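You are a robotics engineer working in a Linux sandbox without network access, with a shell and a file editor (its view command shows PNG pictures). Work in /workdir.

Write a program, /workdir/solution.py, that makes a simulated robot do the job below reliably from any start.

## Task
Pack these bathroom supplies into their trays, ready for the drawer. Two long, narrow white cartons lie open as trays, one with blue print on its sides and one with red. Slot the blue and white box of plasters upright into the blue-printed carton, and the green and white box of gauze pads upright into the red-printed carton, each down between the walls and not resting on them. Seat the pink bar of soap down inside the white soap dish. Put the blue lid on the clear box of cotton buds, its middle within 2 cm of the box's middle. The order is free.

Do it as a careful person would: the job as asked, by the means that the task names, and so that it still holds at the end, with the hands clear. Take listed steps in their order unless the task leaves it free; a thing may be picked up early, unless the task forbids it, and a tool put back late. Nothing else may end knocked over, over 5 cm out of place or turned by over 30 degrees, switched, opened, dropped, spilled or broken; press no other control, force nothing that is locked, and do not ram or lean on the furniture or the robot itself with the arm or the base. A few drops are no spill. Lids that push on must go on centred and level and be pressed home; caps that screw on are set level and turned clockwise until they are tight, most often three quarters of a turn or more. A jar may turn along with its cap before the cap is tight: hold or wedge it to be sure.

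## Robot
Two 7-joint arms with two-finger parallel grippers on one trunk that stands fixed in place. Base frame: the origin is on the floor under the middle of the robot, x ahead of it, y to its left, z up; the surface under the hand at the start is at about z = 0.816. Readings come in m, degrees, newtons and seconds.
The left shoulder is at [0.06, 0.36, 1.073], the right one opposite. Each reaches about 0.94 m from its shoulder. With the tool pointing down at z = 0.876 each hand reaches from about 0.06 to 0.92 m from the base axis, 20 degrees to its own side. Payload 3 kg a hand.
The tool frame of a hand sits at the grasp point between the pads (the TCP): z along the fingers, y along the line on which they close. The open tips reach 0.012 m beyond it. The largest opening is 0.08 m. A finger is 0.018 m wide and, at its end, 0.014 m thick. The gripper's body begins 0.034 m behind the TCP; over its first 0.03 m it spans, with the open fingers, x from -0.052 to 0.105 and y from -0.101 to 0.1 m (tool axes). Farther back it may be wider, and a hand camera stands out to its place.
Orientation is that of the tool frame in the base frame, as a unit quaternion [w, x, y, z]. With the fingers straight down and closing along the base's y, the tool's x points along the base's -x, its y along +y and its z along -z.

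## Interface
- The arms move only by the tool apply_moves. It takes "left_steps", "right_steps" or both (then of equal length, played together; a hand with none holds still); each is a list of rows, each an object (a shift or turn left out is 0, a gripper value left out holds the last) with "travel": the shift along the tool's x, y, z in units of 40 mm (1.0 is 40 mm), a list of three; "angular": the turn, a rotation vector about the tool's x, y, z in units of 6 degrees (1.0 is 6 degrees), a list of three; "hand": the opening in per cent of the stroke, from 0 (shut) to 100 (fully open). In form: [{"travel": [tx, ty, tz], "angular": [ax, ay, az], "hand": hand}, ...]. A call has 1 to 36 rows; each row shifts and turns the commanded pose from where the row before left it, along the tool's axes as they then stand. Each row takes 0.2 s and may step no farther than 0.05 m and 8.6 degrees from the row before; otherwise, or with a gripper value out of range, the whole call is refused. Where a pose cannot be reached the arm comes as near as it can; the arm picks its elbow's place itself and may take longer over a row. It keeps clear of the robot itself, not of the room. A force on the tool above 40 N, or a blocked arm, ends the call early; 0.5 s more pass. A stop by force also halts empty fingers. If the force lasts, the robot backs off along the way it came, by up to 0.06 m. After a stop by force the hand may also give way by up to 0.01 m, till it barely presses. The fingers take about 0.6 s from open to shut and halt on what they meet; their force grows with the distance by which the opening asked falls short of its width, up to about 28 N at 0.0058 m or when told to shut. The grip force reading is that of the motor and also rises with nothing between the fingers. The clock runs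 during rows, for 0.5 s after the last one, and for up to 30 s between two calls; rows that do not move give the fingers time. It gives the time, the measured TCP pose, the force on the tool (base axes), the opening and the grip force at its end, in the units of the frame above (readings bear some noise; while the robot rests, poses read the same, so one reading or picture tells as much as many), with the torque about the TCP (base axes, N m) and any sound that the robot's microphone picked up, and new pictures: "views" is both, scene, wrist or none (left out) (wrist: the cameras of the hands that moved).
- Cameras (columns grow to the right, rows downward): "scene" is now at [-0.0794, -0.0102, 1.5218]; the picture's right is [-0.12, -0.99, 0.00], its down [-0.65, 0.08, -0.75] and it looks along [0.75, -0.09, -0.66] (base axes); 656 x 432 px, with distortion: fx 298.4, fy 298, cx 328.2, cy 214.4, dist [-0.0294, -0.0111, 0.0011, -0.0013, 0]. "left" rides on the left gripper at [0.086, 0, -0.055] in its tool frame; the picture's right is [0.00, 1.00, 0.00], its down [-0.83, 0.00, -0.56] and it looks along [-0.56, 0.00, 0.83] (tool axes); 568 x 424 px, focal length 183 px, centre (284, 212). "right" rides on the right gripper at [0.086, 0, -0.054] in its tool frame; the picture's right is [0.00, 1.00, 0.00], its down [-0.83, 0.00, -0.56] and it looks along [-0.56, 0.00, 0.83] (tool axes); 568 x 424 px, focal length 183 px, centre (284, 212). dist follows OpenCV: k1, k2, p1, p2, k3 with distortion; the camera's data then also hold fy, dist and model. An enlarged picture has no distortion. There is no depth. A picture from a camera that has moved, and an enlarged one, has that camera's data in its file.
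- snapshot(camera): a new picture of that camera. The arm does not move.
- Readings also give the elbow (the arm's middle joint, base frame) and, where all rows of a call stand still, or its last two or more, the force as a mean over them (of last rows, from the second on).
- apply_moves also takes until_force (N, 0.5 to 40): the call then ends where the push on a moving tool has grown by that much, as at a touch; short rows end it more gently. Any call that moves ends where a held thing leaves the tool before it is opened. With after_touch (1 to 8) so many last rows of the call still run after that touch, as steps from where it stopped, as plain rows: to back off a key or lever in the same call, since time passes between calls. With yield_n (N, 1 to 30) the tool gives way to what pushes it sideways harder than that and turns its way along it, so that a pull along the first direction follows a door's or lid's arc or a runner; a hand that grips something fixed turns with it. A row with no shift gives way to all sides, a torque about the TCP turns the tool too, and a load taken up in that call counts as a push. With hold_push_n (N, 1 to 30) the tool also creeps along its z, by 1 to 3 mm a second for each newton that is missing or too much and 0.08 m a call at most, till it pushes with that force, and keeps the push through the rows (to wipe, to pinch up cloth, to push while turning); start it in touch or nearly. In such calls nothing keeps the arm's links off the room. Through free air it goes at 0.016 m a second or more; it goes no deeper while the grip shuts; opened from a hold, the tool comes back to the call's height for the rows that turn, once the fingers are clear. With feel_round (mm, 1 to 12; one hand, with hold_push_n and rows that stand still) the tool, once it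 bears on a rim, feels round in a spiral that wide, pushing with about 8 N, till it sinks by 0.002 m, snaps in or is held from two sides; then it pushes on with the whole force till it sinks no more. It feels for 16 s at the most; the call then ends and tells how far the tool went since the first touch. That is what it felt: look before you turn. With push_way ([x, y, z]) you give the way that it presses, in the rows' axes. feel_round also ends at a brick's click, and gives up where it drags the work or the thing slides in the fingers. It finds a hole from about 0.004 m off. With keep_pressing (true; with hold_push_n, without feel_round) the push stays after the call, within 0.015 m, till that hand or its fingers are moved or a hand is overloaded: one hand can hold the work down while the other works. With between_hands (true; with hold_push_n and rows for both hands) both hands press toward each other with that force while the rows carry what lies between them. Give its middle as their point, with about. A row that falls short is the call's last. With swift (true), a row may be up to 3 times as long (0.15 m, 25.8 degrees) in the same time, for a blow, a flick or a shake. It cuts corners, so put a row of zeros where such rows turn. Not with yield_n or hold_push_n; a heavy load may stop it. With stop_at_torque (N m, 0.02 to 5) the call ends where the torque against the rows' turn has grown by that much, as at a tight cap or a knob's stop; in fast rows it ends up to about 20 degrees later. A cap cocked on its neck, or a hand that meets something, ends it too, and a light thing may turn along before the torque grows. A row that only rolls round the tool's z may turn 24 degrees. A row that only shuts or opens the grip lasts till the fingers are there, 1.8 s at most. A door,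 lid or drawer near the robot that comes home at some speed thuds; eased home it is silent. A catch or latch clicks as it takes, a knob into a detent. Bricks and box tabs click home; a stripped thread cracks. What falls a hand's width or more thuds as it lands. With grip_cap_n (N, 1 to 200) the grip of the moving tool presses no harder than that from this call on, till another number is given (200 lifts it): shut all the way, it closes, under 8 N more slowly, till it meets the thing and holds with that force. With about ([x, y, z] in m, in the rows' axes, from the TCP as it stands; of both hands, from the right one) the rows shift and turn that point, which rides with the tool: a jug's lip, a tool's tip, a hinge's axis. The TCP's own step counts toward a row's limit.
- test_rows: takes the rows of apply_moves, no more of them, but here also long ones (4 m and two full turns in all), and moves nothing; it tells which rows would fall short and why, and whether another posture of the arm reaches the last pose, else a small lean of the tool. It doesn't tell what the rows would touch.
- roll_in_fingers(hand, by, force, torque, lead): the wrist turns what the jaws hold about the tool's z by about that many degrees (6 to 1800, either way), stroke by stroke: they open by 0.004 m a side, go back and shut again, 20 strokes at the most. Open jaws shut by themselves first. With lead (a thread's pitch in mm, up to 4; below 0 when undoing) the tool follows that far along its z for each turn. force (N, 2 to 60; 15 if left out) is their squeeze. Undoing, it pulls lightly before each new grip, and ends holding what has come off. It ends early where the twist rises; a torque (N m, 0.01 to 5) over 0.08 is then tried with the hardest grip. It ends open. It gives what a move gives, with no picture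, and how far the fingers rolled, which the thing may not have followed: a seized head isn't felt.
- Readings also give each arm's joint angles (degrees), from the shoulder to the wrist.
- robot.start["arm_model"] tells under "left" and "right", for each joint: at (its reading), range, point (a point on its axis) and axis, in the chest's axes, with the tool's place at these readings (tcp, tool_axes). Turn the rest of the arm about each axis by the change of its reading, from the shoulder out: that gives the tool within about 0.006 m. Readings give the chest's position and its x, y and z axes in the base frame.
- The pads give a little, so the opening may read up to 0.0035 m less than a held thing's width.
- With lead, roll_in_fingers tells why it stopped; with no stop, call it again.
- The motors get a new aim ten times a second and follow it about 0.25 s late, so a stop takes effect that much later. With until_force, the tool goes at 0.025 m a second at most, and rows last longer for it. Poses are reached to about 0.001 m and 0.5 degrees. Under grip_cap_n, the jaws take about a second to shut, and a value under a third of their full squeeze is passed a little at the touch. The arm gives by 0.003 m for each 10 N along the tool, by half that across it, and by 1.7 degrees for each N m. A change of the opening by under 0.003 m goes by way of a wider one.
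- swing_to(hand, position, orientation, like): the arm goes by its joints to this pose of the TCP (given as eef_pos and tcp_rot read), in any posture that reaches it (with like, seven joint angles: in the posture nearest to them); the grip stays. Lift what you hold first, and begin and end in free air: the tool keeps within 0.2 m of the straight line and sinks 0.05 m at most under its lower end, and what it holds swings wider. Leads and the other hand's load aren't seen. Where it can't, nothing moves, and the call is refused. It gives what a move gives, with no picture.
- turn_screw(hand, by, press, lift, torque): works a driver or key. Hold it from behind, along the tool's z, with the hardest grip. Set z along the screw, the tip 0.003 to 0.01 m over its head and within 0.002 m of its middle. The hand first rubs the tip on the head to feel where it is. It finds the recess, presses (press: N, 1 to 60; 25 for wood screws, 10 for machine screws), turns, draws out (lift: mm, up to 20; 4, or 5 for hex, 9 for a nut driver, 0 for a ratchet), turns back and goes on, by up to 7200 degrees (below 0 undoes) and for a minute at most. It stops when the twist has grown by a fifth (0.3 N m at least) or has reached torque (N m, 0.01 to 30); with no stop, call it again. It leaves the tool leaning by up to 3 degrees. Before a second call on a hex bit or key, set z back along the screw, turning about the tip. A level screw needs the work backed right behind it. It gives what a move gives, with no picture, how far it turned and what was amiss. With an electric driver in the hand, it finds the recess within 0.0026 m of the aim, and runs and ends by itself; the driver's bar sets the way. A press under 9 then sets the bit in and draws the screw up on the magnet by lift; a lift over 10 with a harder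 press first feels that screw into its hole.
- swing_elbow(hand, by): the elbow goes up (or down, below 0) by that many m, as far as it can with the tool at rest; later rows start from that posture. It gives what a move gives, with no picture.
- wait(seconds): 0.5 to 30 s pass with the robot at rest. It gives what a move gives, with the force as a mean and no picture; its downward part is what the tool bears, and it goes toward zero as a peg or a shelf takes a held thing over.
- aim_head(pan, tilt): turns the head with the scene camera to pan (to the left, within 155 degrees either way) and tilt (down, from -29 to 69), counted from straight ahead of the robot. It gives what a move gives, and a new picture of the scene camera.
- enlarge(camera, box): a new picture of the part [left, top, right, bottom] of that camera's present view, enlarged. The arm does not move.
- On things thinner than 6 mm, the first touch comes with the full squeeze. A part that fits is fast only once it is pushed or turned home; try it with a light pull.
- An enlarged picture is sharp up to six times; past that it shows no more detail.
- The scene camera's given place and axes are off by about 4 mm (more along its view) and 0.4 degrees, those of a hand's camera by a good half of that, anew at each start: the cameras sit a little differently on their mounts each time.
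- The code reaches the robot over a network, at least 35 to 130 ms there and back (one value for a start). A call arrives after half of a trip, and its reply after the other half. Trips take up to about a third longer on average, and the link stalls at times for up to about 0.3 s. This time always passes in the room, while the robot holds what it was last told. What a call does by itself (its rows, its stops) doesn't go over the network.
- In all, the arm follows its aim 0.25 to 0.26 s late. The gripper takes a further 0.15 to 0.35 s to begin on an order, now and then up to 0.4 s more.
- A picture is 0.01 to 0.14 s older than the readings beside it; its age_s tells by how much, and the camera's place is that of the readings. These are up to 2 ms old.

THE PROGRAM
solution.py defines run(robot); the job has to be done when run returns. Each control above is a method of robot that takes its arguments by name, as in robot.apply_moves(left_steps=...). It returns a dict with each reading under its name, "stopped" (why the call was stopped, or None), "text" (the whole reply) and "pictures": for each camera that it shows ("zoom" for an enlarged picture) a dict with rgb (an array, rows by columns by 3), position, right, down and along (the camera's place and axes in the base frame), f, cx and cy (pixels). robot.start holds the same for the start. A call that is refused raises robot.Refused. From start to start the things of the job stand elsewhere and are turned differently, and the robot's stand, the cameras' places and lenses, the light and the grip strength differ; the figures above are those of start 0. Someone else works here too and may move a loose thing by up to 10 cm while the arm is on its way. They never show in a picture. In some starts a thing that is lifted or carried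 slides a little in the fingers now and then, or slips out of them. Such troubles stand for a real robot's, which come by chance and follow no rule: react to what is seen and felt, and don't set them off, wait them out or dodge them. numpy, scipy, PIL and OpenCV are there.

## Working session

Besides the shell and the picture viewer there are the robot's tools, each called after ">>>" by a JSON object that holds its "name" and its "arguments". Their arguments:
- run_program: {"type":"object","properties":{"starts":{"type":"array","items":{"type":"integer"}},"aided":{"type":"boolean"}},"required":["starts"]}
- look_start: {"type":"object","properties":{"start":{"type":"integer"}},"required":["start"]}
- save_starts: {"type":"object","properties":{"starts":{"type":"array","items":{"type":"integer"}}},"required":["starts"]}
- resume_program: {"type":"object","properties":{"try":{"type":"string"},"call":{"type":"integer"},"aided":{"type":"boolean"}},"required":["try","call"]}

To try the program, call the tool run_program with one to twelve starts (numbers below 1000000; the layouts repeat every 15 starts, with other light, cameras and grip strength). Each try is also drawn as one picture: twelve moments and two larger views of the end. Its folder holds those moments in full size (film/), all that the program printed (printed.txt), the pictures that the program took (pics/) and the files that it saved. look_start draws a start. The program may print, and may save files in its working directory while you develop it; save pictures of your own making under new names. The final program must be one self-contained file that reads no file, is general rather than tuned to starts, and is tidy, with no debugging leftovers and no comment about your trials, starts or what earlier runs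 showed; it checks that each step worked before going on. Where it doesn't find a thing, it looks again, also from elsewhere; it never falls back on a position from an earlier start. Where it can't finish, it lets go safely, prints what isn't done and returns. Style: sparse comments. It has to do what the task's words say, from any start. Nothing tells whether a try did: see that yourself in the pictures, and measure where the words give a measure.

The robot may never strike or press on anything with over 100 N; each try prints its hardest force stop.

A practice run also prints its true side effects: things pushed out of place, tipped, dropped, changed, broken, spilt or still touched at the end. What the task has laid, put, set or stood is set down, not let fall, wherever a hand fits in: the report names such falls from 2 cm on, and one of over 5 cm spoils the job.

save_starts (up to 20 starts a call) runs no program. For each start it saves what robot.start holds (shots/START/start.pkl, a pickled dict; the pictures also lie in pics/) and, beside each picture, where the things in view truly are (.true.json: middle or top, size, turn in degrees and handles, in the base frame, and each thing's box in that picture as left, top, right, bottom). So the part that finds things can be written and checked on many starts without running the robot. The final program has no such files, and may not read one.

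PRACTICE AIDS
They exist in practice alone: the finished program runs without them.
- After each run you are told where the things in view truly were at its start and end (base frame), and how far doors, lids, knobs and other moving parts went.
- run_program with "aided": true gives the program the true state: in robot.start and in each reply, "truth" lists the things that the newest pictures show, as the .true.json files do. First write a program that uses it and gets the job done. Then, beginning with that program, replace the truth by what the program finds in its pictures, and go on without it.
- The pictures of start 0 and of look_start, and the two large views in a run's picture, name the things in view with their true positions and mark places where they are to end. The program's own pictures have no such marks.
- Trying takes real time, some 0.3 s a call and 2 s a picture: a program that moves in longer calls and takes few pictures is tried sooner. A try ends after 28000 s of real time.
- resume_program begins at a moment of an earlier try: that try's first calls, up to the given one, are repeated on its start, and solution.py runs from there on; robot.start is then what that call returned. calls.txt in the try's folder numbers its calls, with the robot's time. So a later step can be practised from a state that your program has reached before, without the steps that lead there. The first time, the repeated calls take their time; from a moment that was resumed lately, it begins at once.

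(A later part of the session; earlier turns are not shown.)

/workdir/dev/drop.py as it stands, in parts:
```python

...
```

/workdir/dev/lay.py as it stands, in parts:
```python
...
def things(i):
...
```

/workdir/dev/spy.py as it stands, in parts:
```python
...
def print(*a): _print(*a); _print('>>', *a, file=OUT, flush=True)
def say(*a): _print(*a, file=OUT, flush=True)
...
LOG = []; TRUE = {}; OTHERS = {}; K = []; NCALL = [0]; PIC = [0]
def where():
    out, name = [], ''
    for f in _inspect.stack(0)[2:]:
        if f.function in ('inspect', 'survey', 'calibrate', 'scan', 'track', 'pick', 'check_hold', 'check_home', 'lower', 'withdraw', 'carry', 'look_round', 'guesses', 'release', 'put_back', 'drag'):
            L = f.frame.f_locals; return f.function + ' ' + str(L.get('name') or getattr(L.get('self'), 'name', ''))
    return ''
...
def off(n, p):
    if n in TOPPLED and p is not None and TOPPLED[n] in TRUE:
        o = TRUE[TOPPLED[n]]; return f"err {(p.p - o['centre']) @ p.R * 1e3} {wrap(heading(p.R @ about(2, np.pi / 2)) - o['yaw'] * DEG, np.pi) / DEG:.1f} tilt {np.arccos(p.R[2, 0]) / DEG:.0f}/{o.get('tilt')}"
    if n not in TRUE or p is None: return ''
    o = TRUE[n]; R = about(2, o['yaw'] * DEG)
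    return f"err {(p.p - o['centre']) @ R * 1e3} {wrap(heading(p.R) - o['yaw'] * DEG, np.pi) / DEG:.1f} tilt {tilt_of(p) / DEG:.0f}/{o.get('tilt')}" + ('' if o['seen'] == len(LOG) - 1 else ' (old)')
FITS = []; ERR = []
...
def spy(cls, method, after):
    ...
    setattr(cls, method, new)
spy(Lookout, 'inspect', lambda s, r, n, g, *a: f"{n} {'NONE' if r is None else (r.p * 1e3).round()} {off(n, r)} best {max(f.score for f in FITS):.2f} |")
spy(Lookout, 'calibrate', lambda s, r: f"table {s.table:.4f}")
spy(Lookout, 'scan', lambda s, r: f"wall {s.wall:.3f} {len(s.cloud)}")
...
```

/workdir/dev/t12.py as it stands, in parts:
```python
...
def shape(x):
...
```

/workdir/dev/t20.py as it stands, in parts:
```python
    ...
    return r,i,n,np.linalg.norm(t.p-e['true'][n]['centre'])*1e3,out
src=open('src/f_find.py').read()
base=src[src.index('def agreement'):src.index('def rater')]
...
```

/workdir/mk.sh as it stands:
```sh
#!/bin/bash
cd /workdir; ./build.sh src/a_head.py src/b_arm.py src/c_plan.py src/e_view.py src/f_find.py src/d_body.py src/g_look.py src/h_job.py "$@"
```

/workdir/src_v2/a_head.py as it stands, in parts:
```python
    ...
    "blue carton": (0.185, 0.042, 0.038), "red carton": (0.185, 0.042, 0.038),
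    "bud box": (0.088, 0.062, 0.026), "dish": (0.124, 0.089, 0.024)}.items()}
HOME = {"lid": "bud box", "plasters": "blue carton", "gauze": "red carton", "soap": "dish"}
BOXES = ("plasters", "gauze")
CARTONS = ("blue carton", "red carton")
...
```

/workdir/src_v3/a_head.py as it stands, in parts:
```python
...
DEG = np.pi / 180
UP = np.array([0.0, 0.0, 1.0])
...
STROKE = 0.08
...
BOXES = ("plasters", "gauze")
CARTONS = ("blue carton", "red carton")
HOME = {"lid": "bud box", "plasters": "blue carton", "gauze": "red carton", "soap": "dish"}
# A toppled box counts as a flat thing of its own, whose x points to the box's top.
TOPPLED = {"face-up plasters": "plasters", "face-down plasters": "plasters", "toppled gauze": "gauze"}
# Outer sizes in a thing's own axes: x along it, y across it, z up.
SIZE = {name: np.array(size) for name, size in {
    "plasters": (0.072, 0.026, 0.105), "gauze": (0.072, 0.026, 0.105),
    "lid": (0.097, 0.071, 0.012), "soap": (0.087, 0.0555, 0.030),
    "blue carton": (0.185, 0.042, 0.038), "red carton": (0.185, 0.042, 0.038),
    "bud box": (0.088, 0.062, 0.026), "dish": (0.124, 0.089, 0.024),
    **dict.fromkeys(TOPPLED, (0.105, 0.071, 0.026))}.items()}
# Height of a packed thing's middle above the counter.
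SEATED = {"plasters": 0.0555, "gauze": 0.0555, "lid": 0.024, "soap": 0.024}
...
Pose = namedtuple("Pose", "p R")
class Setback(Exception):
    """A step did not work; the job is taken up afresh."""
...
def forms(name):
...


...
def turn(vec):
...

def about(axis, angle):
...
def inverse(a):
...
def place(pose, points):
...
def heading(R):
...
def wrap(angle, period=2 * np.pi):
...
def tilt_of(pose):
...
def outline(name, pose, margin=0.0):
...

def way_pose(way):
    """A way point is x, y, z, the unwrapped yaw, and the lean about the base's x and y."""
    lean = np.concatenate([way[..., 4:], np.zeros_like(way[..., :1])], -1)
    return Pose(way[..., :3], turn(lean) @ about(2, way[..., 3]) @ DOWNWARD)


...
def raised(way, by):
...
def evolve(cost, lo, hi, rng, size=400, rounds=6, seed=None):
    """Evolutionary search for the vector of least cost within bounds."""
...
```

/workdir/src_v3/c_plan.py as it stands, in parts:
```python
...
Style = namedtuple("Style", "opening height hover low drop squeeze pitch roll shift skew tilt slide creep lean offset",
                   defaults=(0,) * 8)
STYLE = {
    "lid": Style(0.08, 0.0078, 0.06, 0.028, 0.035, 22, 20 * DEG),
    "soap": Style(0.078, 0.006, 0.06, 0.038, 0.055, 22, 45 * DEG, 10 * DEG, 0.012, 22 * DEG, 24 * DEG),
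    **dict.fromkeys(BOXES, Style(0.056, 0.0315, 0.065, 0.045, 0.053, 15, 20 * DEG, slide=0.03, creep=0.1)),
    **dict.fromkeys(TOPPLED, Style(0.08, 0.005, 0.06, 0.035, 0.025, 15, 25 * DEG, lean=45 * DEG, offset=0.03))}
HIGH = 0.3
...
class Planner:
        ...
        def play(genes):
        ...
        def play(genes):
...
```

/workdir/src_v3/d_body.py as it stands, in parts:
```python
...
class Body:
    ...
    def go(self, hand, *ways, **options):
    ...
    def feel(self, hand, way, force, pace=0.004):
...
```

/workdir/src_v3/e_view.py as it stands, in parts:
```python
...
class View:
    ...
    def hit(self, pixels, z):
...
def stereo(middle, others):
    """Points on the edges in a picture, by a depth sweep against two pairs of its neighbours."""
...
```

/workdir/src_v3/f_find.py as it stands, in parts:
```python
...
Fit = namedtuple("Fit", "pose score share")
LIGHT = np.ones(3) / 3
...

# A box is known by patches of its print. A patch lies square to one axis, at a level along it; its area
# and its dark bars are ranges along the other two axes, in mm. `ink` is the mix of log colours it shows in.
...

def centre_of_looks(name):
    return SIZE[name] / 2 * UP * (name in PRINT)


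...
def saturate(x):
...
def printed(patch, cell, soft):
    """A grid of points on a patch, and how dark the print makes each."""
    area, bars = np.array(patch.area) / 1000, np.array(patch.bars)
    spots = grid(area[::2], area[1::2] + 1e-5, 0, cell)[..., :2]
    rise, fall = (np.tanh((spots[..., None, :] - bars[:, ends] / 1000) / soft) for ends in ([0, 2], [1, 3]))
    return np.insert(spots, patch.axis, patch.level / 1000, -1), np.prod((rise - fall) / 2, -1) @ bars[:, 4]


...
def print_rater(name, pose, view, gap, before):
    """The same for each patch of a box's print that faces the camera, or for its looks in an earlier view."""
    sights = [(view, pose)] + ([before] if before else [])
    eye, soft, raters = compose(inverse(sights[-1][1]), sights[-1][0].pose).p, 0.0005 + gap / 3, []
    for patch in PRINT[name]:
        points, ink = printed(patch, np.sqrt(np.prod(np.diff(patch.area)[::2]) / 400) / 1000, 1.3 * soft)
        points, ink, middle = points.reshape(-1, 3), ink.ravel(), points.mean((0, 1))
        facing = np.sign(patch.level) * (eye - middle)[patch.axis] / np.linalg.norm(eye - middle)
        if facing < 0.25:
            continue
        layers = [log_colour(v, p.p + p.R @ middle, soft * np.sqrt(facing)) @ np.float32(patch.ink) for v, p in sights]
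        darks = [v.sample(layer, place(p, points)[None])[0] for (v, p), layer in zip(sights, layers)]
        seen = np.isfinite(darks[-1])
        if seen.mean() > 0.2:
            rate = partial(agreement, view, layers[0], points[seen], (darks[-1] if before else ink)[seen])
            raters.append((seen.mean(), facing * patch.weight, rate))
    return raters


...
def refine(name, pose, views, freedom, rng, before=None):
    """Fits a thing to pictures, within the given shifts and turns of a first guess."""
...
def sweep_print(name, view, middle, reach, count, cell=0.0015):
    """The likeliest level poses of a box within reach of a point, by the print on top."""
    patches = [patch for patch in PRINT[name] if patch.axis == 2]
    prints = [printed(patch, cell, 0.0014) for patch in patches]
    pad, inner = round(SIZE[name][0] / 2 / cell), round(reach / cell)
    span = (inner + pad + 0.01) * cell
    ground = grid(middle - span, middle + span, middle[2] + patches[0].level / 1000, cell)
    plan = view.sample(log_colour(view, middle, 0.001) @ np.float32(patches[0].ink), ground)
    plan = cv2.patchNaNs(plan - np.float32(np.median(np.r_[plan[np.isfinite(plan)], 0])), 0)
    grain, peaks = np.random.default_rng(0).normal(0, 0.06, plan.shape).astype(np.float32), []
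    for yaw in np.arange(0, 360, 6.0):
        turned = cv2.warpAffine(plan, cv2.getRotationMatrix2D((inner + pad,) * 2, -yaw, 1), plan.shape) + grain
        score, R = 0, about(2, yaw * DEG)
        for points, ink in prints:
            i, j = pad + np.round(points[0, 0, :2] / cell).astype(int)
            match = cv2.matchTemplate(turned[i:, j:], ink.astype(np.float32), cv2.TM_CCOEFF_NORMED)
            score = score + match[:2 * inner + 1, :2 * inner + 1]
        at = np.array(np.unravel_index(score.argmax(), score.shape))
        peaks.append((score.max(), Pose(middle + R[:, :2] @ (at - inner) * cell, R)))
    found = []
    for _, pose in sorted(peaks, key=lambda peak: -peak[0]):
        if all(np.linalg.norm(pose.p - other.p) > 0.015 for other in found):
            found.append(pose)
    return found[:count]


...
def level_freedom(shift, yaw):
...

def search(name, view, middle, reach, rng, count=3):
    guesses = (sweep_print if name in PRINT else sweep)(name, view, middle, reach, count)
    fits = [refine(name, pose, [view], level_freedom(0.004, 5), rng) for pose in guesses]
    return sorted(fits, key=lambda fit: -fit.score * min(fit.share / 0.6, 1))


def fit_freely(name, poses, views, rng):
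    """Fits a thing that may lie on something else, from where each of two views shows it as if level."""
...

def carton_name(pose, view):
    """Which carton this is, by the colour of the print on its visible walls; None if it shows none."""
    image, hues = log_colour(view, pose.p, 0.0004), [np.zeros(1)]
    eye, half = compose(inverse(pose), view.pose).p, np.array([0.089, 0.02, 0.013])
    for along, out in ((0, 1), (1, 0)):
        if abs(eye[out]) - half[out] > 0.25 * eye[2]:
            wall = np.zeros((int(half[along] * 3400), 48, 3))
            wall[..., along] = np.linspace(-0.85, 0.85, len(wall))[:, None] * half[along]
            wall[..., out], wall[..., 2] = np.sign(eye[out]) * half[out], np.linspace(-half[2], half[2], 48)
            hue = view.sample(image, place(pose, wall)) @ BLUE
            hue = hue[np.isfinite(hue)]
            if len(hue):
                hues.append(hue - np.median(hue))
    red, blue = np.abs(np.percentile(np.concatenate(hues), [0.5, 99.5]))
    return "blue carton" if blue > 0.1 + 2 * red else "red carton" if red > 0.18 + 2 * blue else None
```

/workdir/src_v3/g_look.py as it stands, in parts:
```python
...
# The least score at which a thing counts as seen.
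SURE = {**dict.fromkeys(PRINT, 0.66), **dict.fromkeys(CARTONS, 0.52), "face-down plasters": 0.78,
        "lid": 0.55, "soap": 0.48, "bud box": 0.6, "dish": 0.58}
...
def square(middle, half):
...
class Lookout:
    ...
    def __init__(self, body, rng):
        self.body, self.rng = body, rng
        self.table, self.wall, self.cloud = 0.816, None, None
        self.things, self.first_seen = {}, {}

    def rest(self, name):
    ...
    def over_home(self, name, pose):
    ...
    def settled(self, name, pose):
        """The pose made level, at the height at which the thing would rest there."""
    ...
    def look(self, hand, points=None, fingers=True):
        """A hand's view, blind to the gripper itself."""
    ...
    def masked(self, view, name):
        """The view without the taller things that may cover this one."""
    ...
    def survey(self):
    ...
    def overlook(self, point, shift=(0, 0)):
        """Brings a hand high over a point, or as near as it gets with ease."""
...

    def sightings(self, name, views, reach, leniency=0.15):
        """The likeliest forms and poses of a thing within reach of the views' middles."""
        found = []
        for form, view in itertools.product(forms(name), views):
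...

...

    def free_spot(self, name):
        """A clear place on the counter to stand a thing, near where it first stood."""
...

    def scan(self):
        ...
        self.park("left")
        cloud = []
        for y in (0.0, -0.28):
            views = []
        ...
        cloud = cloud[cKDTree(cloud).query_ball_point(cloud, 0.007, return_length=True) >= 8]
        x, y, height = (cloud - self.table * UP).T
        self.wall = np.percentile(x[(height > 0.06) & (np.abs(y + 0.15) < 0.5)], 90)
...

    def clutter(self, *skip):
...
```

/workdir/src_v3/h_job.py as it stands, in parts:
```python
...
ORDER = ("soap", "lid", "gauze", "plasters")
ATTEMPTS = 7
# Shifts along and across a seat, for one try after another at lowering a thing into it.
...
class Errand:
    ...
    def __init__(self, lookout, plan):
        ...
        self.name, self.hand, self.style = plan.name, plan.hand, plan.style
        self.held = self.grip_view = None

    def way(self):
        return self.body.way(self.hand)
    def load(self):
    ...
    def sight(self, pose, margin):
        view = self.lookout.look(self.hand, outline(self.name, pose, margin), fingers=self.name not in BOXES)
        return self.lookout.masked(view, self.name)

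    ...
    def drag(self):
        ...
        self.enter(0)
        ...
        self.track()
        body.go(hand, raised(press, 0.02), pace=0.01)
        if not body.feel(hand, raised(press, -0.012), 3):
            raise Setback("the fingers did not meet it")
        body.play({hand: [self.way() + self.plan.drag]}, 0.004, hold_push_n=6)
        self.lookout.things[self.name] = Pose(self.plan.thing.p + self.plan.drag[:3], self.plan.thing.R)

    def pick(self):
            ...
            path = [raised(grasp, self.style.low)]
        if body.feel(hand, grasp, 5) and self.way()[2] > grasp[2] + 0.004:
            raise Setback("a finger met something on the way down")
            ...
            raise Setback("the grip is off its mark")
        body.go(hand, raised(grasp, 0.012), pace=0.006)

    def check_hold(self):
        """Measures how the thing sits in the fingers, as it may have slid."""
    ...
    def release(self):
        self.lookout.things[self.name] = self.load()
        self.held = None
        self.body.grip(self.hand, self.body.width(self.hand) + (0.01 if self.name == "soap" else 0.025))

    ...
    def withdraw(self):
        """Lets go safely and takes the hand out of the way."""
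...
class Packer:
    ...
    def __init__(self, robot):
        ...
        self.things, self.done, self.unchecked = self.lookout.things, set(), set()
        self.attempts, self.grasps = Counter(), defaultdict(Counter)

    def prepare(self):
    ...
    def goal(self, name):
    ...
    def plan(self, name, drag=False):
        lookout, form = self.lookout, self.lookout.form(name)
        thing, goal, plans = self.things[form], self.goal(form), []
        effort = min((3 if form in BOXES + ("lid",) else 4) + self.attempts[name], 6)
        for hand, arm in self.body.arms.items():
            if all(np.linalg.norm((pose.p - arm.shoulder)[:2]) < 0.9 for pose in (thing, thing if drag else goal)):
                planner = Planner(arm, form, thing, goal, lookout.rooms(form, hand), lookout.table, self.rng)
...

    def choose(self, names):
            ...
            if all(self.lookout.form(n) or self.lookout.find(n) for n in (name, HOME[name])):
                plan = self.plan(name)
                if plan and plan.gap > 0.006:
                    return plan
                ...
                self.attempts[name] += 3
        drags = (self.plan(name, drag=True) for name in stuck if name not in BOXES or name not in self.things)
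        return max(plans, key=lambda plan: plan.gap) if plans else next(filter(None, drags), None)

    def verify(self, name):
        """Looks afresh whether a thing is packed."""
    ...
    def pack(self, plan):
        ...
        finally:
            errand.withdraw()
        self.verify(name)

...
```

```bash
cd /workdir && python3 - <<'EOF'
import re
def sub(path, old, new, count=1):
    s = open(path).read(); assert s.count(old) >= 1, (path, old); open(path, 'w').write(s.replace(old, new, count))
A='src/a_head.py'
sub(A, '''# A toppled box counts as a flat thing of its own, whose x points to the box's top.
TOPPLED = {"face-up plasters": "plasters", "face-down plasters": "plasters", "toppled gauze": "gauze"}
''', '''# The axes of a box's sides: x to the box's top, z outward.
SIDES = {side: np.c_[UP, np.cross(out, UP), out] for side, out in
         {"front": (0, -1, 0), "back": (0, 1, 0), "left": (-1, 0, 0), "right": (1, 0, 0)}.items()}
# A toppled box counts as a thing of its own, with the axes of the side that is up.
TOPPLED = {f"{box} lying {side} up": box for box in BOXES for side in SIDES}
STANCE = {**dict.fromkeys(BOXES, np.eye(3)), **dict(zip(TOPPLED, itertools.cycle(SIDES.values())))}
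''')
sub(A, '''"dish": (0.124, 0.089, 0.024),
    **dict.fromkeys(TOPPLED, (0.105, 0.071, 0.026))}.items()}
''', '''"dish": (0.124, 0.089, 0.024)}.items()}
SIZE.update({form: np.abs(SIZE[box] @ STANCE[form]) for form, box in TOPPLED.items()})
''')
sub(A, '''def way_pose(way):''', '''def as_it_lies(name, pose):
    """The form that a thing takes in a pose, and its pose as that form."""
    if name not in STANCE:
        return name, pose
    R = pose.R @ STANCE[name].T
    form = max(forms(TOPPLED.get(name, name)), key=lambda form: R[2] @ STANCE[form][:, 2])
    return form, Pose(pose.p, R @ STANCE[form])


def way_pose(way):''')

C='src/c_plan.py'
sub(C, '''    **dict.fromkeys(TOPPLED, Style(0.08, 0.005, 0.06, 0.035, 0.025, 15, 25 * DEG, lean=45 * DEG, offset=0.03))}''',
'''    **{form: Style(min(SIZE[form][1] + 0.03, STROKE), max(SIZE[form][2] / 2 - 0.016, 0.005), 0.06, 0.04, 0.025, 15,
                   25 * DEG, lean=45 * DEG, offset=0.03) for form in TOPPLED}}''')

F='src/f_find.py'
s=open(F).read()
i=s.index("# A box is known by patches"); j=s.index("def centre_of_looks")
s=s[:i]+'''# A box is known by patches of its print. A patch lies at a level along the z of its axes; its area and its
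# dark bars are ranges along their x and y, in mm. `ink` is the mix of log colours that it shows in.
Patch = namedtuple("Patch", "axes level area ink weight bars")
BLUE_INK, GREEN_INK = np.array([-0.5, -1.5, 1.8]), np.array([-1, 2.4, -1.6])
FACE, BAND = (-49, 49, -32, 32), [(-54, -6, -37, 37, 1.4), (-37.3, -6, -28, 9.7, -1.2), (-48.7, -43.5, -30, -0.5, -1)]


def top_print(ink, bars):
    return [Patch(np.eye(3), 52.5, (-31, 31, -7.5, 11), ink, 2, bars),
            Patch(np.eye(3), 52.5, (-26, 26, -11.5, -6), ink, 1, [(-32, 32, -14, -9.4, 1.4)])]


def side_print(lowest, weight):
    return [Patch(SIDES[side], 35, (lowest, 52, -10, 10), -LIGHT, weight, bars) for side, bars in (
        ("right", [(29.5, 50.5, -8, 9.5, 0.25)]),
        ("left", [(20.5, 50, -8, 9.5, 0.22), (12.5, 20, -2, 9.5, 0.18), (-48, -38, -7.5, 7.5, 0.5)]))]


TOP_PRINT = {
    "plasters": top_print(BLUE_INK, [(-21, 20.5, -4, 2.3, 0.7), (-16, 15.5, 4.7, 9.2, 0.55)]),
    "gauze": top_print(GREEN_INK, [(-27, 1.5, -3.7, 2.2, 0.3), (4.7, 26.5, -3.7, 2.2, 0.3), (-17, 16.7, 4.8, 9.2, 0.33)])}
FACE_PRINT = {
    "plasters": [Patch(SIDES["front"], 13, FACE, BLUE_INK, 5, [*BAND, (12.5, 21, -29, 29, 0.8), (-31, -16, -13.5, -4, 1)]),
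                 Patch(SIDES["back"], 13, FACE, -LIGHT, 5, [(42, 48.5, -22, 24, 0.7), (27.5, 38, -25, 29, 0.25),
                                                            (18.5, 23.5, -20, 29, 0.2), (-43, -24.5, -16.5, 17, 0.6)])],
    "gauze": [Patch(SIDES[side], 13, FACE, GREEN_INK, 5, [*BAND, (7.5, 25, 0, 28, 0.2), (-27, -14.5, -19, -4, 0.6)])
              for side in ("front", "back")]}
PRINT = {**{box: TOP_PRINT[box] + side_print(-20, 0.6) for box in BOXES},
         **{form: TOP_PRINT[box] + side_print(-51, 2) + FACE_PRINT[box] for form, box in TOPPLED.items()}}


'''+s[j:]
open(F,'w').write(s)
sub(F, "return np.insert(spots, patch.axis, patch.level / 1000, -1), np.prod", "return np.insert(spots, 2, patch.level / 1000, -1), np.prod")
sub(F, '''        points, ink, middle = points.reshape(-1, 3), ink.ravel(), points.mean((0, 1))
        facing = np.sign(patch.level) * (eye - middle)[patch.axis] / np.linalg.norm(eye - middle)
''', '''        axes = STANCE[name].T @ patch.axes
        points, ink, middle = points.reshape(-1, 3) @ axes.T, ink.ravel(), axes @ points.mean((0, 1))
        facing = axes[:, 2] @ (eye - middle) / np.linalg.norm(eye - middle)
''')
sub(F, "    patches = [patch for patch in PRINT[name] if patch.axis == 2]\n", "    patches = TOP_PRINT[name]\n")
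sub(F, '''def carton_name(pose, view):''', '''def fit_block(name, points, table, rng):
    """A pose, resting on the counter or on something low, in which the points lie on a box's surface."""
    def posed(genes):
        R = about(2, genes[..., 2]) @ about(1, genes[..., 3]) @ about(0, genes[..., 4])
        height = table + np.abs(R[..., 2, :]) @ SIZE[name] / 2 + np.maximum(genes[..., 5], 0)
        return Pose(np.stack([genes[..., 0], genes[..., 1], height], -1), R)

    def cost(genes):
        gaps = (np.abs(place(inverse(posed(genes)), points)) - SIZE[name] / 2).max(-1)
        return saturate(np.abs(gaps) / 0.004).mean(-1) + 4 * np.maximum(genes[:, 5], 0)

    middle, span = np.r_[np.median(points[:, :2], 0), 0, 0, 0, 0], np.array([0.05, 0.05, 1.6, 0.8, 0.8, 0.04])
    genes, misfit = min((evolve(cost, middle - span, middle + span, rng, 500, 14) for _ in range(3)), key=lambda fit: fit[1])
    return Fit(posed(genes), 1 - misfit, 1)


def carton_name(pose, view):''')

G='src/g_look.py'
sub(G, '''SURE = {**dict.fromkeys(PRINT, 0.66), **dict.fromkeys(CARTONS, 0.52), "face-down plasters": 0.78,''',
 '''SURE = {**dict.fromkeys(PRINT, 0.66), **dict.fromkeys(CARTONS, 0.52),''')
sub(G, "self.things, self.first_seen = {}, {}", "self.things, self.first_seen, self.last_seen = {}, {}, {}")
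s=open(G).read()
i=s.index("    def sightings("); j=s.index("    def free_spot")
s=s[:i]+'''    def edges(self, hand, way):
        """Points on the edges of all that a hand sees from round a way point."""
        views = []
        for dx, dy in ((0, 0), (0, 0.05), (0.045, 0), (0, -0.05), (-0.045, 0)):
            self.body.go(hand, way + [dx, dy, 0, 0, 0, 0])
            views.append(self.look(hand))
        return stereo(views[0], [views[k] for k in (1, 3, 2, 4)])

    def sightings(self, name, views, reach, leniency=0.15):
        """The likeliest poses of a thing within reach of the views' middles."""
        fits = []
        for view in (self.masked(view, name) for view in views):
            middle = view.hit(np.array(view.seen.shape[::-1]) / 2, self.rest(name))
            fits += [fit for fit in search(name, view, middle, reach, self.rng)
                     if fit.share > 0.4 and fit.score > SURE[name] - leniency
                     and (name not in CARTONS or carton_name(fit.pose, view) == name)]
        return [(name, fit.pose) for fit in sorted(fits, key=merit, reverse=True)[:4]]

    def lumps(self, name, point):
        """Poses of a box, lying any way, that fit what has newly come to lie near a point."""
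        hand = self.overlook(point)
        cloud = dense(self.edges(hand, self.body.way(hand)))
        cloud = cloud[(np.linalg.norm(cloud[:, :2] - point[:2], axis=1) < 0.2) & (self.clutter()(cloud) > 0.007)
                      & (cloud[:, 2] < self.table + 0.15)]
        for _ in range(3):
            crowds = cKDTree(cloud).query_ball_point(cloud, 0.06)
            crowd = max(crowds, key=len, default=[])
            if len(crowd) < 40:
                return
            near = np.linalg.norm(cloud - cloud[crowd].mean(0), axis=1) < 0.1
            points = self.rng.permutation(cloud[near])[:250]
            fits = {form: fit_block(form, points, self.table, self.rng) for form in forms(name)[1::2]}
            form = max(fits, key=lambda form: fits[form].score)
            yield form, fits[form].pose
            cloud = np.delete(cloud, crowd, 0)

    def look_round(self, name, point, leniency):
        point = np.r_[point[:2], self.table]
        if name in BOXES and self.cloud is not None:
            yield from self.lumps(name, point)
        yield from self.sightings(name, [self.look(self.overlook(point), square(point, 0.17))], 0.18, leniency)

    def guesses(self, name, tiles):
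        """Where it was and round there, then what the head's camera shows, then what the hands' show all over."""
        form = self.form(name)
        if form:
            self.last_seen[name] = self.things.pop(form)
            yield form, self.last_seen[name]
        near = self.last_seen[name].p[:2] if name in self.last_seen else (0.45, 0)
        if name in self.last_seen:
            yield from self.look_round(name, near, 0.35)
        yield from self.sightings(name, tiles or self.survey(), 0.22)
        spots = np.array(list(itertools.product((0.4, 0.72), (0.3, 0, -0.3, -0.6))))
        for spot in spots[np.linalg.norm(spots - near, axis=1).argsort()]:
            yield from self.look_round(name, spot, 0.2)

    def close_look(self, name, guess, shift):
        return self.masked(self.look(self.overlook(guess.p, shift), outline(name, guess, 0.04)), name)

    def inspect(self, name, guess, shift):
        """The best fit of a thing near a guess."""
        guess = self.settled(name, guess)
        views = [self.close_look(name, guess, shift)]
        fit = search(name, views[0], guess.p, 0.035, self.rng)[0]
        if name in STYLE and fit.score > SURE[name] - 0.35:
            views.append(self.close_look(name, guess, shift + [0, 0.11]))
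            other = search(name, views[1], fit.pose.p, 0.025, self.rng)[0]
            free = fit_freely(name, [fit.pose, other.pose], views, self.rng)
            fit = refine(name, self.settled(name, fit.pose), views, level_freedom(0.006, 3), self.rng)
            cradled = name == "soap" and self.over_home(name, fit.pose) and fit.score > SURE[name]
            if free.score > fit.score + 0.08 and not cradled:
                fit = free
        return name, fit

    def inspect_toppled(self, name, guess, shift):
        """The same for a toppled box, whose print tells which way round it lies."""
        views = [self.close_look(name, guess, shift + aside) for aside in ([-0.08, 0.14], [0.04, -0.14])]
        fits = []
        for R in (np.eye(3), *turn(np.pi * np.eye(3))):
            form, pose = as_it_lies(name, Pose(guess.p, guess.R @ R))
            fits.append((form, refine(form, pose, views, [0.008] * 3 + [10 * DEG] * 3, self.rng)))
        form, fit = max(fits, key=lambda item: item[1].score)
        return form, refine(form, fit.pose, views, [0.005] * 3 + [8 * DEG] * 3, self.rng)

    def find(self, name, tiles=None):
        for count, (form, guess) in enumerate(self.guesses(name, tiles)):
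            inspect = self.inspect_toppled if form in TOPPLED else self.inspect
            form, fit = inspect(form, guess, self.rng.uniform(-0.03, 0.03, 2) * (count > 0))
            if fit.score > SURE[form] and fit.share > 0.35:
                self.things[form] = fit.pose
                self.first_seen.setdefault(name, fit.pose)
                return True
        return False

'''+s[j:]
i=s.index('''        cloud = []
        for y in (0.0, -0.28)'''); j=s.index("        x, y, height = (cloud")
s=s[:i]+'''        cloud = dense(np.concatenate([self.edges("right", np.array([0.64, y, self.table + 0.314, np.pi, 0, 0]))
                                      for y in (0, -0.28)]))
'''+s[j:]
open(G,'w').write(s)
sub(F, '''    return sorted(fits, key=lambda fit: -fit.score * min(fit.share / 0.6, 1))''', '''    return sorted(fits, key=merit, reverse=True)''')
sub(F, '''def search(name, view''', '''def merit(fit):
    return fit.score * min(fit.share / 0.6, 1)


def search(name, view''')
s=open('src/e_view.py').read()
s+='''

def dense(cloud):
    return cloud[cKDTree(cloud).query_ball_point(cloud, 0.007, return_length=True) >= 8]
'''
open('src/e_view.py','w').write(s)

H='src/h_job.py'
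sub(H, "fingers=self.name not in BOXES)", "fingers=SIZE[self.name][1] > 0.03)")
sub(H, '''        body.go(hand, raised(press, 0.02), pace=0.01)
        if not body.feel(hand, raised(press, -0.012), 3):
            raise Setback("the fingers did not meet it")
        body.play({hand: [self.way() + self.plan.drag]}, 0.004, hold_push_n=6)
        self.lookout.things[self.name] = Pose(self.plan.thing.p + self.plan.drag[:3], self.plan.thing.R)
''', '''        body.go(hand, raised(press, 0.015), pace=0.01)
        for _ in range(4):
            if not body.feel(hand, raised(self.way(), -0.025), 3):
                raise Setback("the fingers did not meet it")
            body.feel(hand, raised(self.way() + self.plan.drag / 4, -0.0015), 12)
            thing = self.lookout.things[self.name]
            self.lookout.things[self.name] = Pose(thing.p + self.plan.drag[:3] / 4, thing.R)
''')
sub(H, '''        self.lookout.things[self.name] = self.load()
''', '''        form, pose = as_it_lies(self.name, self.load())
        self.lookout.things.pop(self.name)
        self.lookout.things[form] = pose
''')
EOF
cat dev/data.py; cat build.sh
```

```text
import sys,pickle,glob,time,os
sys.path.insert(0,'/workdir'); sys.path.insert(0,'/workdir/dev')
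from mont import mont
def parts(*names): return ''.join(open(f'/workdir/src/{n}.py').read() for n in names)
exec(parts('a_head','b_arm','c_plan','e_view'))
np.set_printoptions(precision=2,suppress=True,linewidth=200)
RUNS=['008_start0']+[f'013_start{i}' for i in range(1,7)]+[f'014_start{i}' for i in (7,8,9,11,12,13,14)]
if os.environ.get("R"): RUNS=[r for r in RUNS if r[-1] not in "2346" or r[-2]=="1"]
def load(r):
    L=pickle.load(open(f'/workdir/runs/{r}/log.pkl','rb'))
    if int(r[:3])<29:
        for h in HANDS:
            E=[e for e in L if e['cam']==h]
            if not E: continue
            d=np.mean([np.array(e['pic']['position'])-tool(e).p-tool(e).R@[0.08565,0,-0.05453] for e in E],0)
            for e in E: e['pic']['position']=np.array(e['pic']['position'])-d*[1,1,0]
    return L
def tpose(e,n):
    o=e['true'][n]; return Pose(np.array(o['centre'],float),about(2,o['yaw']*DEG))
def tool(e):
    w,x,y,z=e['state'][e['cam']+'_tcp_rot']; return Pose(np.array(e['state'][e['cam']+'_eef_pos']),Rotation.from_quat([x,y,z,w]).as_matrix())
def put(im,t):
    im=np.ascontiguousarray(im); cv2.putText(im,t,(3,14),0,0.5,(0,255,255),1); return im

def _hide(self,hulls): self.seen=self.without(hulls).seen; return self
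View.hide=_hide
#!/bin/bash
# usage: build.sh parts...
cd /workdir; for f in "$@"; do cat $f; echo; done | python3 -c "
import sys,re
s=sys.stdin.read(); s=re.sub(r'\n{4,}','\n\n\n',s).rstrip('\n')+'\n'; open('solution.py','w').write(s)"
python3 -m py_compile solution.py && wc -l solution.py
```

```bash
cd /workdir && python3 - <<'EOF'
def sub(path, old, new, count=1):
    s = open(path).read(); assert s.count(old) >= 1, (path, old); open(path, 'w').write(s.replace(old, new, count))
G='src/g_look.py'; H='src/h_job.py'; A='src/a_head.py'
sub(G, "for form in forms(name)[1::2]}", "for form in forms(name)[::2]}")
sub(G, "self.inspect_toppled if form in TOPPLED else self.inspect", "self.inspect_toppled if toppled(form, guess) else self.inspect")
sub(A, '''def as_it_lies(name, pose):''', '''def toppled(name, pose):
    return name in TOPPLED or name in BOXES and tilt_of(pose) > 15 * DEG


def as_it_lies(name, pose):''')
sub(H, "ATTEMPTS = 7", "ATTEMPTS = 10")
sub(H, '''        self.held = self.grip_view = None
''', '''        self.held = self.grip_view = None
        self.fumbled = False
''')
sub(H, '''        if body.feel(hand, grasp, 5) and''', '''        self.fumbled = True
        if body.feel(hand, grasp, 5) and''')
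sub(H, '''        body.go(hand, raised(grasp, 0.012), pace=0.006)
''', '''        body.go(hand, raised(grasp, 0.012), pace=0.006)
        self.fumbled = False
''')
sub(H, '''        self.attempts, self.grasps = Counter(), defaultdict(Counter)
''', '''        self.attempts, self.grasps, self.fumbled_at = Counter(), defaultdict(Counter), {}
''')
sub(H, '''        thing, goal, plans = self.things[form], self.goal(form), []
''', '''        thing, goal, plans = self.things[form], self.goal(form), []
        if drag and form in BOXES and not toppled(form, thing):
            return None
''')
sub(H, '''                plan = self.plan(name)
                if plan and''', '''                hemmed = np.linalg.norm(self.things[self.lookout.form(name)].p - self.fumbled_at.get(name, 0)) < 0.015
                plan = hemmed and self.plan(name, drag=True) or self.plan(name)
                if plan and''')
sub(H, " for name in stuck if name not in BOXES or name not in self.things)", " for name in stuck)")
sub(H, '''            errand.withdraw()
        self.verify(name)''', '''            self.fumbled_at[name] = plan.thing.p * errand.fumbled
            errand.withdraw()
        self.verify(name)''')

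S='dev/spy.py'
sub(S, "('inspect', 'survey',", "('inspect', 'inspect_toppled', 'lumps', 'survey',")
s=open(S).read()
i=s.index("spy(Lookout, 'inspect'"); j=s.index("spy(Lookout, 'calibrate'")
s=s[:i]+'''def insp(s, r, n, g, *a):
    form, fit = r; ok = fit.score > SURE[form] and fit.share > 0.35
    return f"{form} {'' if ok else 'NONE '}{(fit.pose.p * 1e3).round()} {off(form, fit.pose)} fit {fit.score:.2f}/{fit.share:.2f} | " + (' '.join(f'{f.score:.2f}' for f in FITS[:4]) + ' |' if len(FITS) == 5 else '')
spy(Lookout, 'inspect', insp)
spy(Lookout, 'inspect_toppled', insp)
_fb = fit_block
def fit_block(n, pts, *a):
    f = _fb(n, pts, *a); say(f'     block #{len(LOG) - 1}', n, len(pts), f'{f.score:.2f}', off(n, f.pose)); return f
'''+s[j:]
s=s.replace('''{wrap(heading(p.R @ about(2, np.pi / 2)) - o['yaw'] * DEG, np.pi) / DEG:.1f} tilt''', '''{wrap(heading(p.R @ STANCE[n].T) - o['yaw'] * DEG, np.pi) / DEG:.1f} tilt''')
open(S,'w').write(s)
EOF
cat > dev/boxes.py <<'EOF'

ORDER = ("gauze", "plasters")
EOF
./mk.sh dev/spy.py dev/drop.py dev/boxes.py
```

```text
1768 solution.py
```

>>> {"name": "run_program", "arguments": {"starts": [15,16,17], "aided": true}}

```text
start 15: the program ran to its end; ended at 515 s after 249 calls; force stops 0; side effects: none; picture: runs/034_start15/film.png
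truly, at the start (base frame, m): box of plasters middle [0.396, 0.207, 0.868], turned 69.0 degrees; toothpaste box top [0.47, 0.08, 0.819], turned -90.0 degrees; box of gauze pads middle [0.378, 0.081, 0.868], turned -14.0 degrees; toothpaste box top [0.47, -0.2, 0.819], turned -90.0 degrees; bar of soap middle [0.676, -0.086, 0.831], turned -107.0 degrees; soap dish top [0.824, -0.117, 0.826], turned -63.0 degrees; cotton bud box lid middle [0.325, -0.273, 0.822], turned -90.0 degrees; cotton bud box middle [0.36, -0.08, 0.829], turned -90.0 degrees; toothpaste box middle [0.47, -0.2, 0.835], turned -90.0 degrees; hairbrush middle [0.596, -0.36, 0.836], turned -96.0 degrees; electric toothbrush middle [0.75, -0.23, 0.923], turned -90.0 degrees; comb middle [0.59, -0.1, 0.818], turned -83.0 degrees; tumbler middle [0.78, 0.23, 0.862], turned -90.0 degrees; toothbrush middle [0.65, 0.16, 0.824], turned -86.0 degrees; toothbrush middle [0.58, 0.15, 0.824], turned -95.0 degrees; cotton bud middle [0.383, -0.08, 0.822], turned -90.0 degrees
truly, at the end (base frame, m): box of plasters middle [0.469, 0.079, 0.871], turned 90.0 degrees; toothpaste box top [0.47, 0.08, 0.819], turned -90.0 degrees; box of gauze pads middle [0.47, -0.2, 0.871], turned -90.0 degrees; toothpaste box top [0.47, -0.2, 0.819], turned -90.0 degrees; bar of soap middle [0.676, -0.086, 0.831], turned -107.0 degrees; soap dish top [0.824, -0.117, 0.826], turned -63.0 degrees; cotton bud box lid middle [0.325, -0.273, 0.822], turned -90.0 degrees; cotton bud box middle [0.36, -0.08, 0.829], turned -90.0 degrees
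truly, parts that move: hair dryer switch slides from 0 (shut) to 16 (open) mm: 0 at the start, 0 to 0 on the way, 0 at the end; top supply drawer slides from 0 (shut) to 400 (open) mm: 0 at the start, 0 to 0 on the way, 0 at the end; toothbrush button slides from 0 (shut) to 2 (open) mm: -0 at the start, -0 to -0 on the way, -0 at the end
The gauze: the right hand did not arrive (the held thing left the tool (dev)).
The plasters: the left hand did not arrive (the held thing left the tool (dev)).
gauze -> red carton: done
plasters -> blue carton: done

start 16: the program ran to its end; ended at 1275 s after 508 calls; force stops 0; side effects: none; picture: runs/034_start16/film.png
truly, at the start (base frame, m): box of plasters middle [0.423, 0.169, 0.868], turned 42.0 degrees; toothpaste box top [0.52, -0.02, 0.819], turned -90.0 degrees; box of gauze pads middle [0.428, -0.017, 0.868], turned 146.0 degrees; toothpaste box top [0.52, -0.3, 0.819], turned -90.0 degrees; bar of soap middle [0.754, -0.221, 0.831], turned 160.0 degrees; soap dish top [0.891, -0.189, 0.826], turned 4.0 degrees; cotton bud box lid middle [0.408, -0.505, 0.822], turned -90.0 degrees; cotton bud box middle [0.431, -0.167, 0.829], turned -69.0 degrees; toothpaste box middle [0.52, -0.3, 0.835], turned -90.0 degrees; cotton bud middle [0.411, -0.173, 0.822], turned -68.0 degrees; cotton bud middle [0.417, -0.172, 0.822], turned -68.0 degrees; cotton bud middle [0.424, -0.172, 0.822], turned -68.0 degrees; cotton bud middle [0.428, -0.166, 0.822], turned -68.0 degrees; cotton bud middle [0.435, -0.165, 0.822], turned -68.0 degrees; cotton bud middle [0.441, -0.164, 0.822], turned -68.0 degrees; cotton bud middle [0.446, -0.159, 0.822], turned -68.0 degrees
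truly, at the end (base frame, m): box of plasters middle [0.514, -0.023, 0.871], turned -89.0 degrees; toothpaste box top [0.514, -0.023, 0.819], turned -89.0 degrees; box of gauze pads middle [0.55, -0.139, 0.848], turned 143.0 degrees; toothpaste box top [0.52, -0.3, 0.819], turned -90.0 degrees; bar of soap middle [0.754, -0.221, 0.831], turned 160.0 degrees; soap dish top [0.891, -0.189, 0.826], turned 4.0 degrees; cotton bud box lid middle [0.408, -0.505, 0.822], turned -90.0 degrees; cotton bud box middle [0.431, -0.167, 0.829], turned -69.0 degrees
truly, parts that move: top supply drawer slides from 0 (shut) to 400 (open) mm: 0 at the start, 0 to 0 on the way, 0 at the end; toothbrush button slides from 0 (shut) to 2 (open) mm: -0 at the start, -0 to -0 on the way, -0 at the end; top toiletry drawer slides from 0 (shut) to 400 (open) mm: 0 at the start, 0 to 0 on the way, 0 at the end
The gauze: the right hand did not arrive (the held thing left the tool (dev)).
The plasters: the left hand did not arrive (the held thing left the tool (dev)).
The plasters lying back up: a finger met something on the way down.
The plasters lying back up: a finger met something on the way down.
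The plasters lying back up: the fingers did not meet it.
gauze -> red carton: NOT DONE
plasters -> blue carton: done

start 17: the program ran to its end; ended at 1133 s after 500 calls; force stops 0; side effects: none; picture: runs/034_start17/film.png
truly, at the start (base frame, m): box of plasters middle [0.373, 0.126, 0.868], turned -129.0 degrees; toothpaste box top [0.462, -0.039, 0.819], turned 102.0 degrees; box of gauze pads middle [0.345, -0.013, 0.868], turned -160.0 degrees; toothpaste box top [0.47, -0.3, 0.819], turned -90.0 degrees; bar of soap middle [0.68, -0.24, 0.831], turned 78.0 degrees; soap dish top [0.848, -0.206, 0.826], turned 146.0 degrees; cotton bud box lid middle [0.451, -0.461, 0.822], turned -90.0 degrees; cotton bud box middle [0.36, -0.18, 0.829], turned -90.0 degrees; toothpaste box middle [0.462, -0.039, 0.835], turned 102.0 degrees; toothbrush middle [0.58, 0.05, 0.824], turned -95.0 degrees; toothpaste box middle [0.47, -0.3, 0.835], turned -90.0 degrees; cotton bud middle [0.377, -0.179, 0.822], turned -90.0 degrees; cotton bud middle [0.383, -0.18, 0.822], turned -90.0 degrees; cotton bud middle [0.358, -0.179, 0.822], turned -90.0 degrees; cotton bud middle [0.364, -0.18, 0.822], turned -90.0 degrees; cotton bud middle [0.371, -0.182, 0.822], turned -90.0 degrees
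truly, at the end (base frame, m): box of plasters middle [0.476, 0.08, 0.847], turned -135.0 degrees; toothpaste box top [0.462, -0.04, 0.819], turned 103.0 degrees; box of gauze pads middle [0.469, -0.298, 0.871], turned -90.0 degrees; toothpaste box top [0.47, -0.3, 0.819], turned -90.0 degrees; bar of soap middle [0.68, -0.24, 0.831], turned 78.0 degrees; soap dish top [0.848, -0.206, 0.826], turned 146.0 degrees; cotton bud box lid middle [0.451, -0.461, 0.822], turned -90.0 degrees; cotton bud box middle [0.36, -0.18, 0.829], turned -90.0 degrees; hairbrush middle [0.596, -0.46, 0.836], turned -96.0 degrees
truly, parts that move: hair dryer switch slides from 0 (shut) to 16 (open) mm: 0 at the start, 0 to 0 on the way, 0 at the end; top supply drawer slides from 0 (shut) to 400 (open) mm: 0 at the start, 0 to 0 on the way, 0 at the end; toothbrush button slides from 0 (shut) to 2 (open) mm: -0 at the start, -0 to -0 on the way, -0 at the end; top toiletry drawer slides from 0 (shut) to 400 (open) mm: 0 at the start, 0 to 0 on the way, 0 at the end
The gauze: the right hand did not arrive (the held thing left the tool (dev)).
The plasters: the left hand did not arrive (the held thing left the tool (dev)).
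gauze -> red carton: done
plasters -> blue carton: NOT DONE
```

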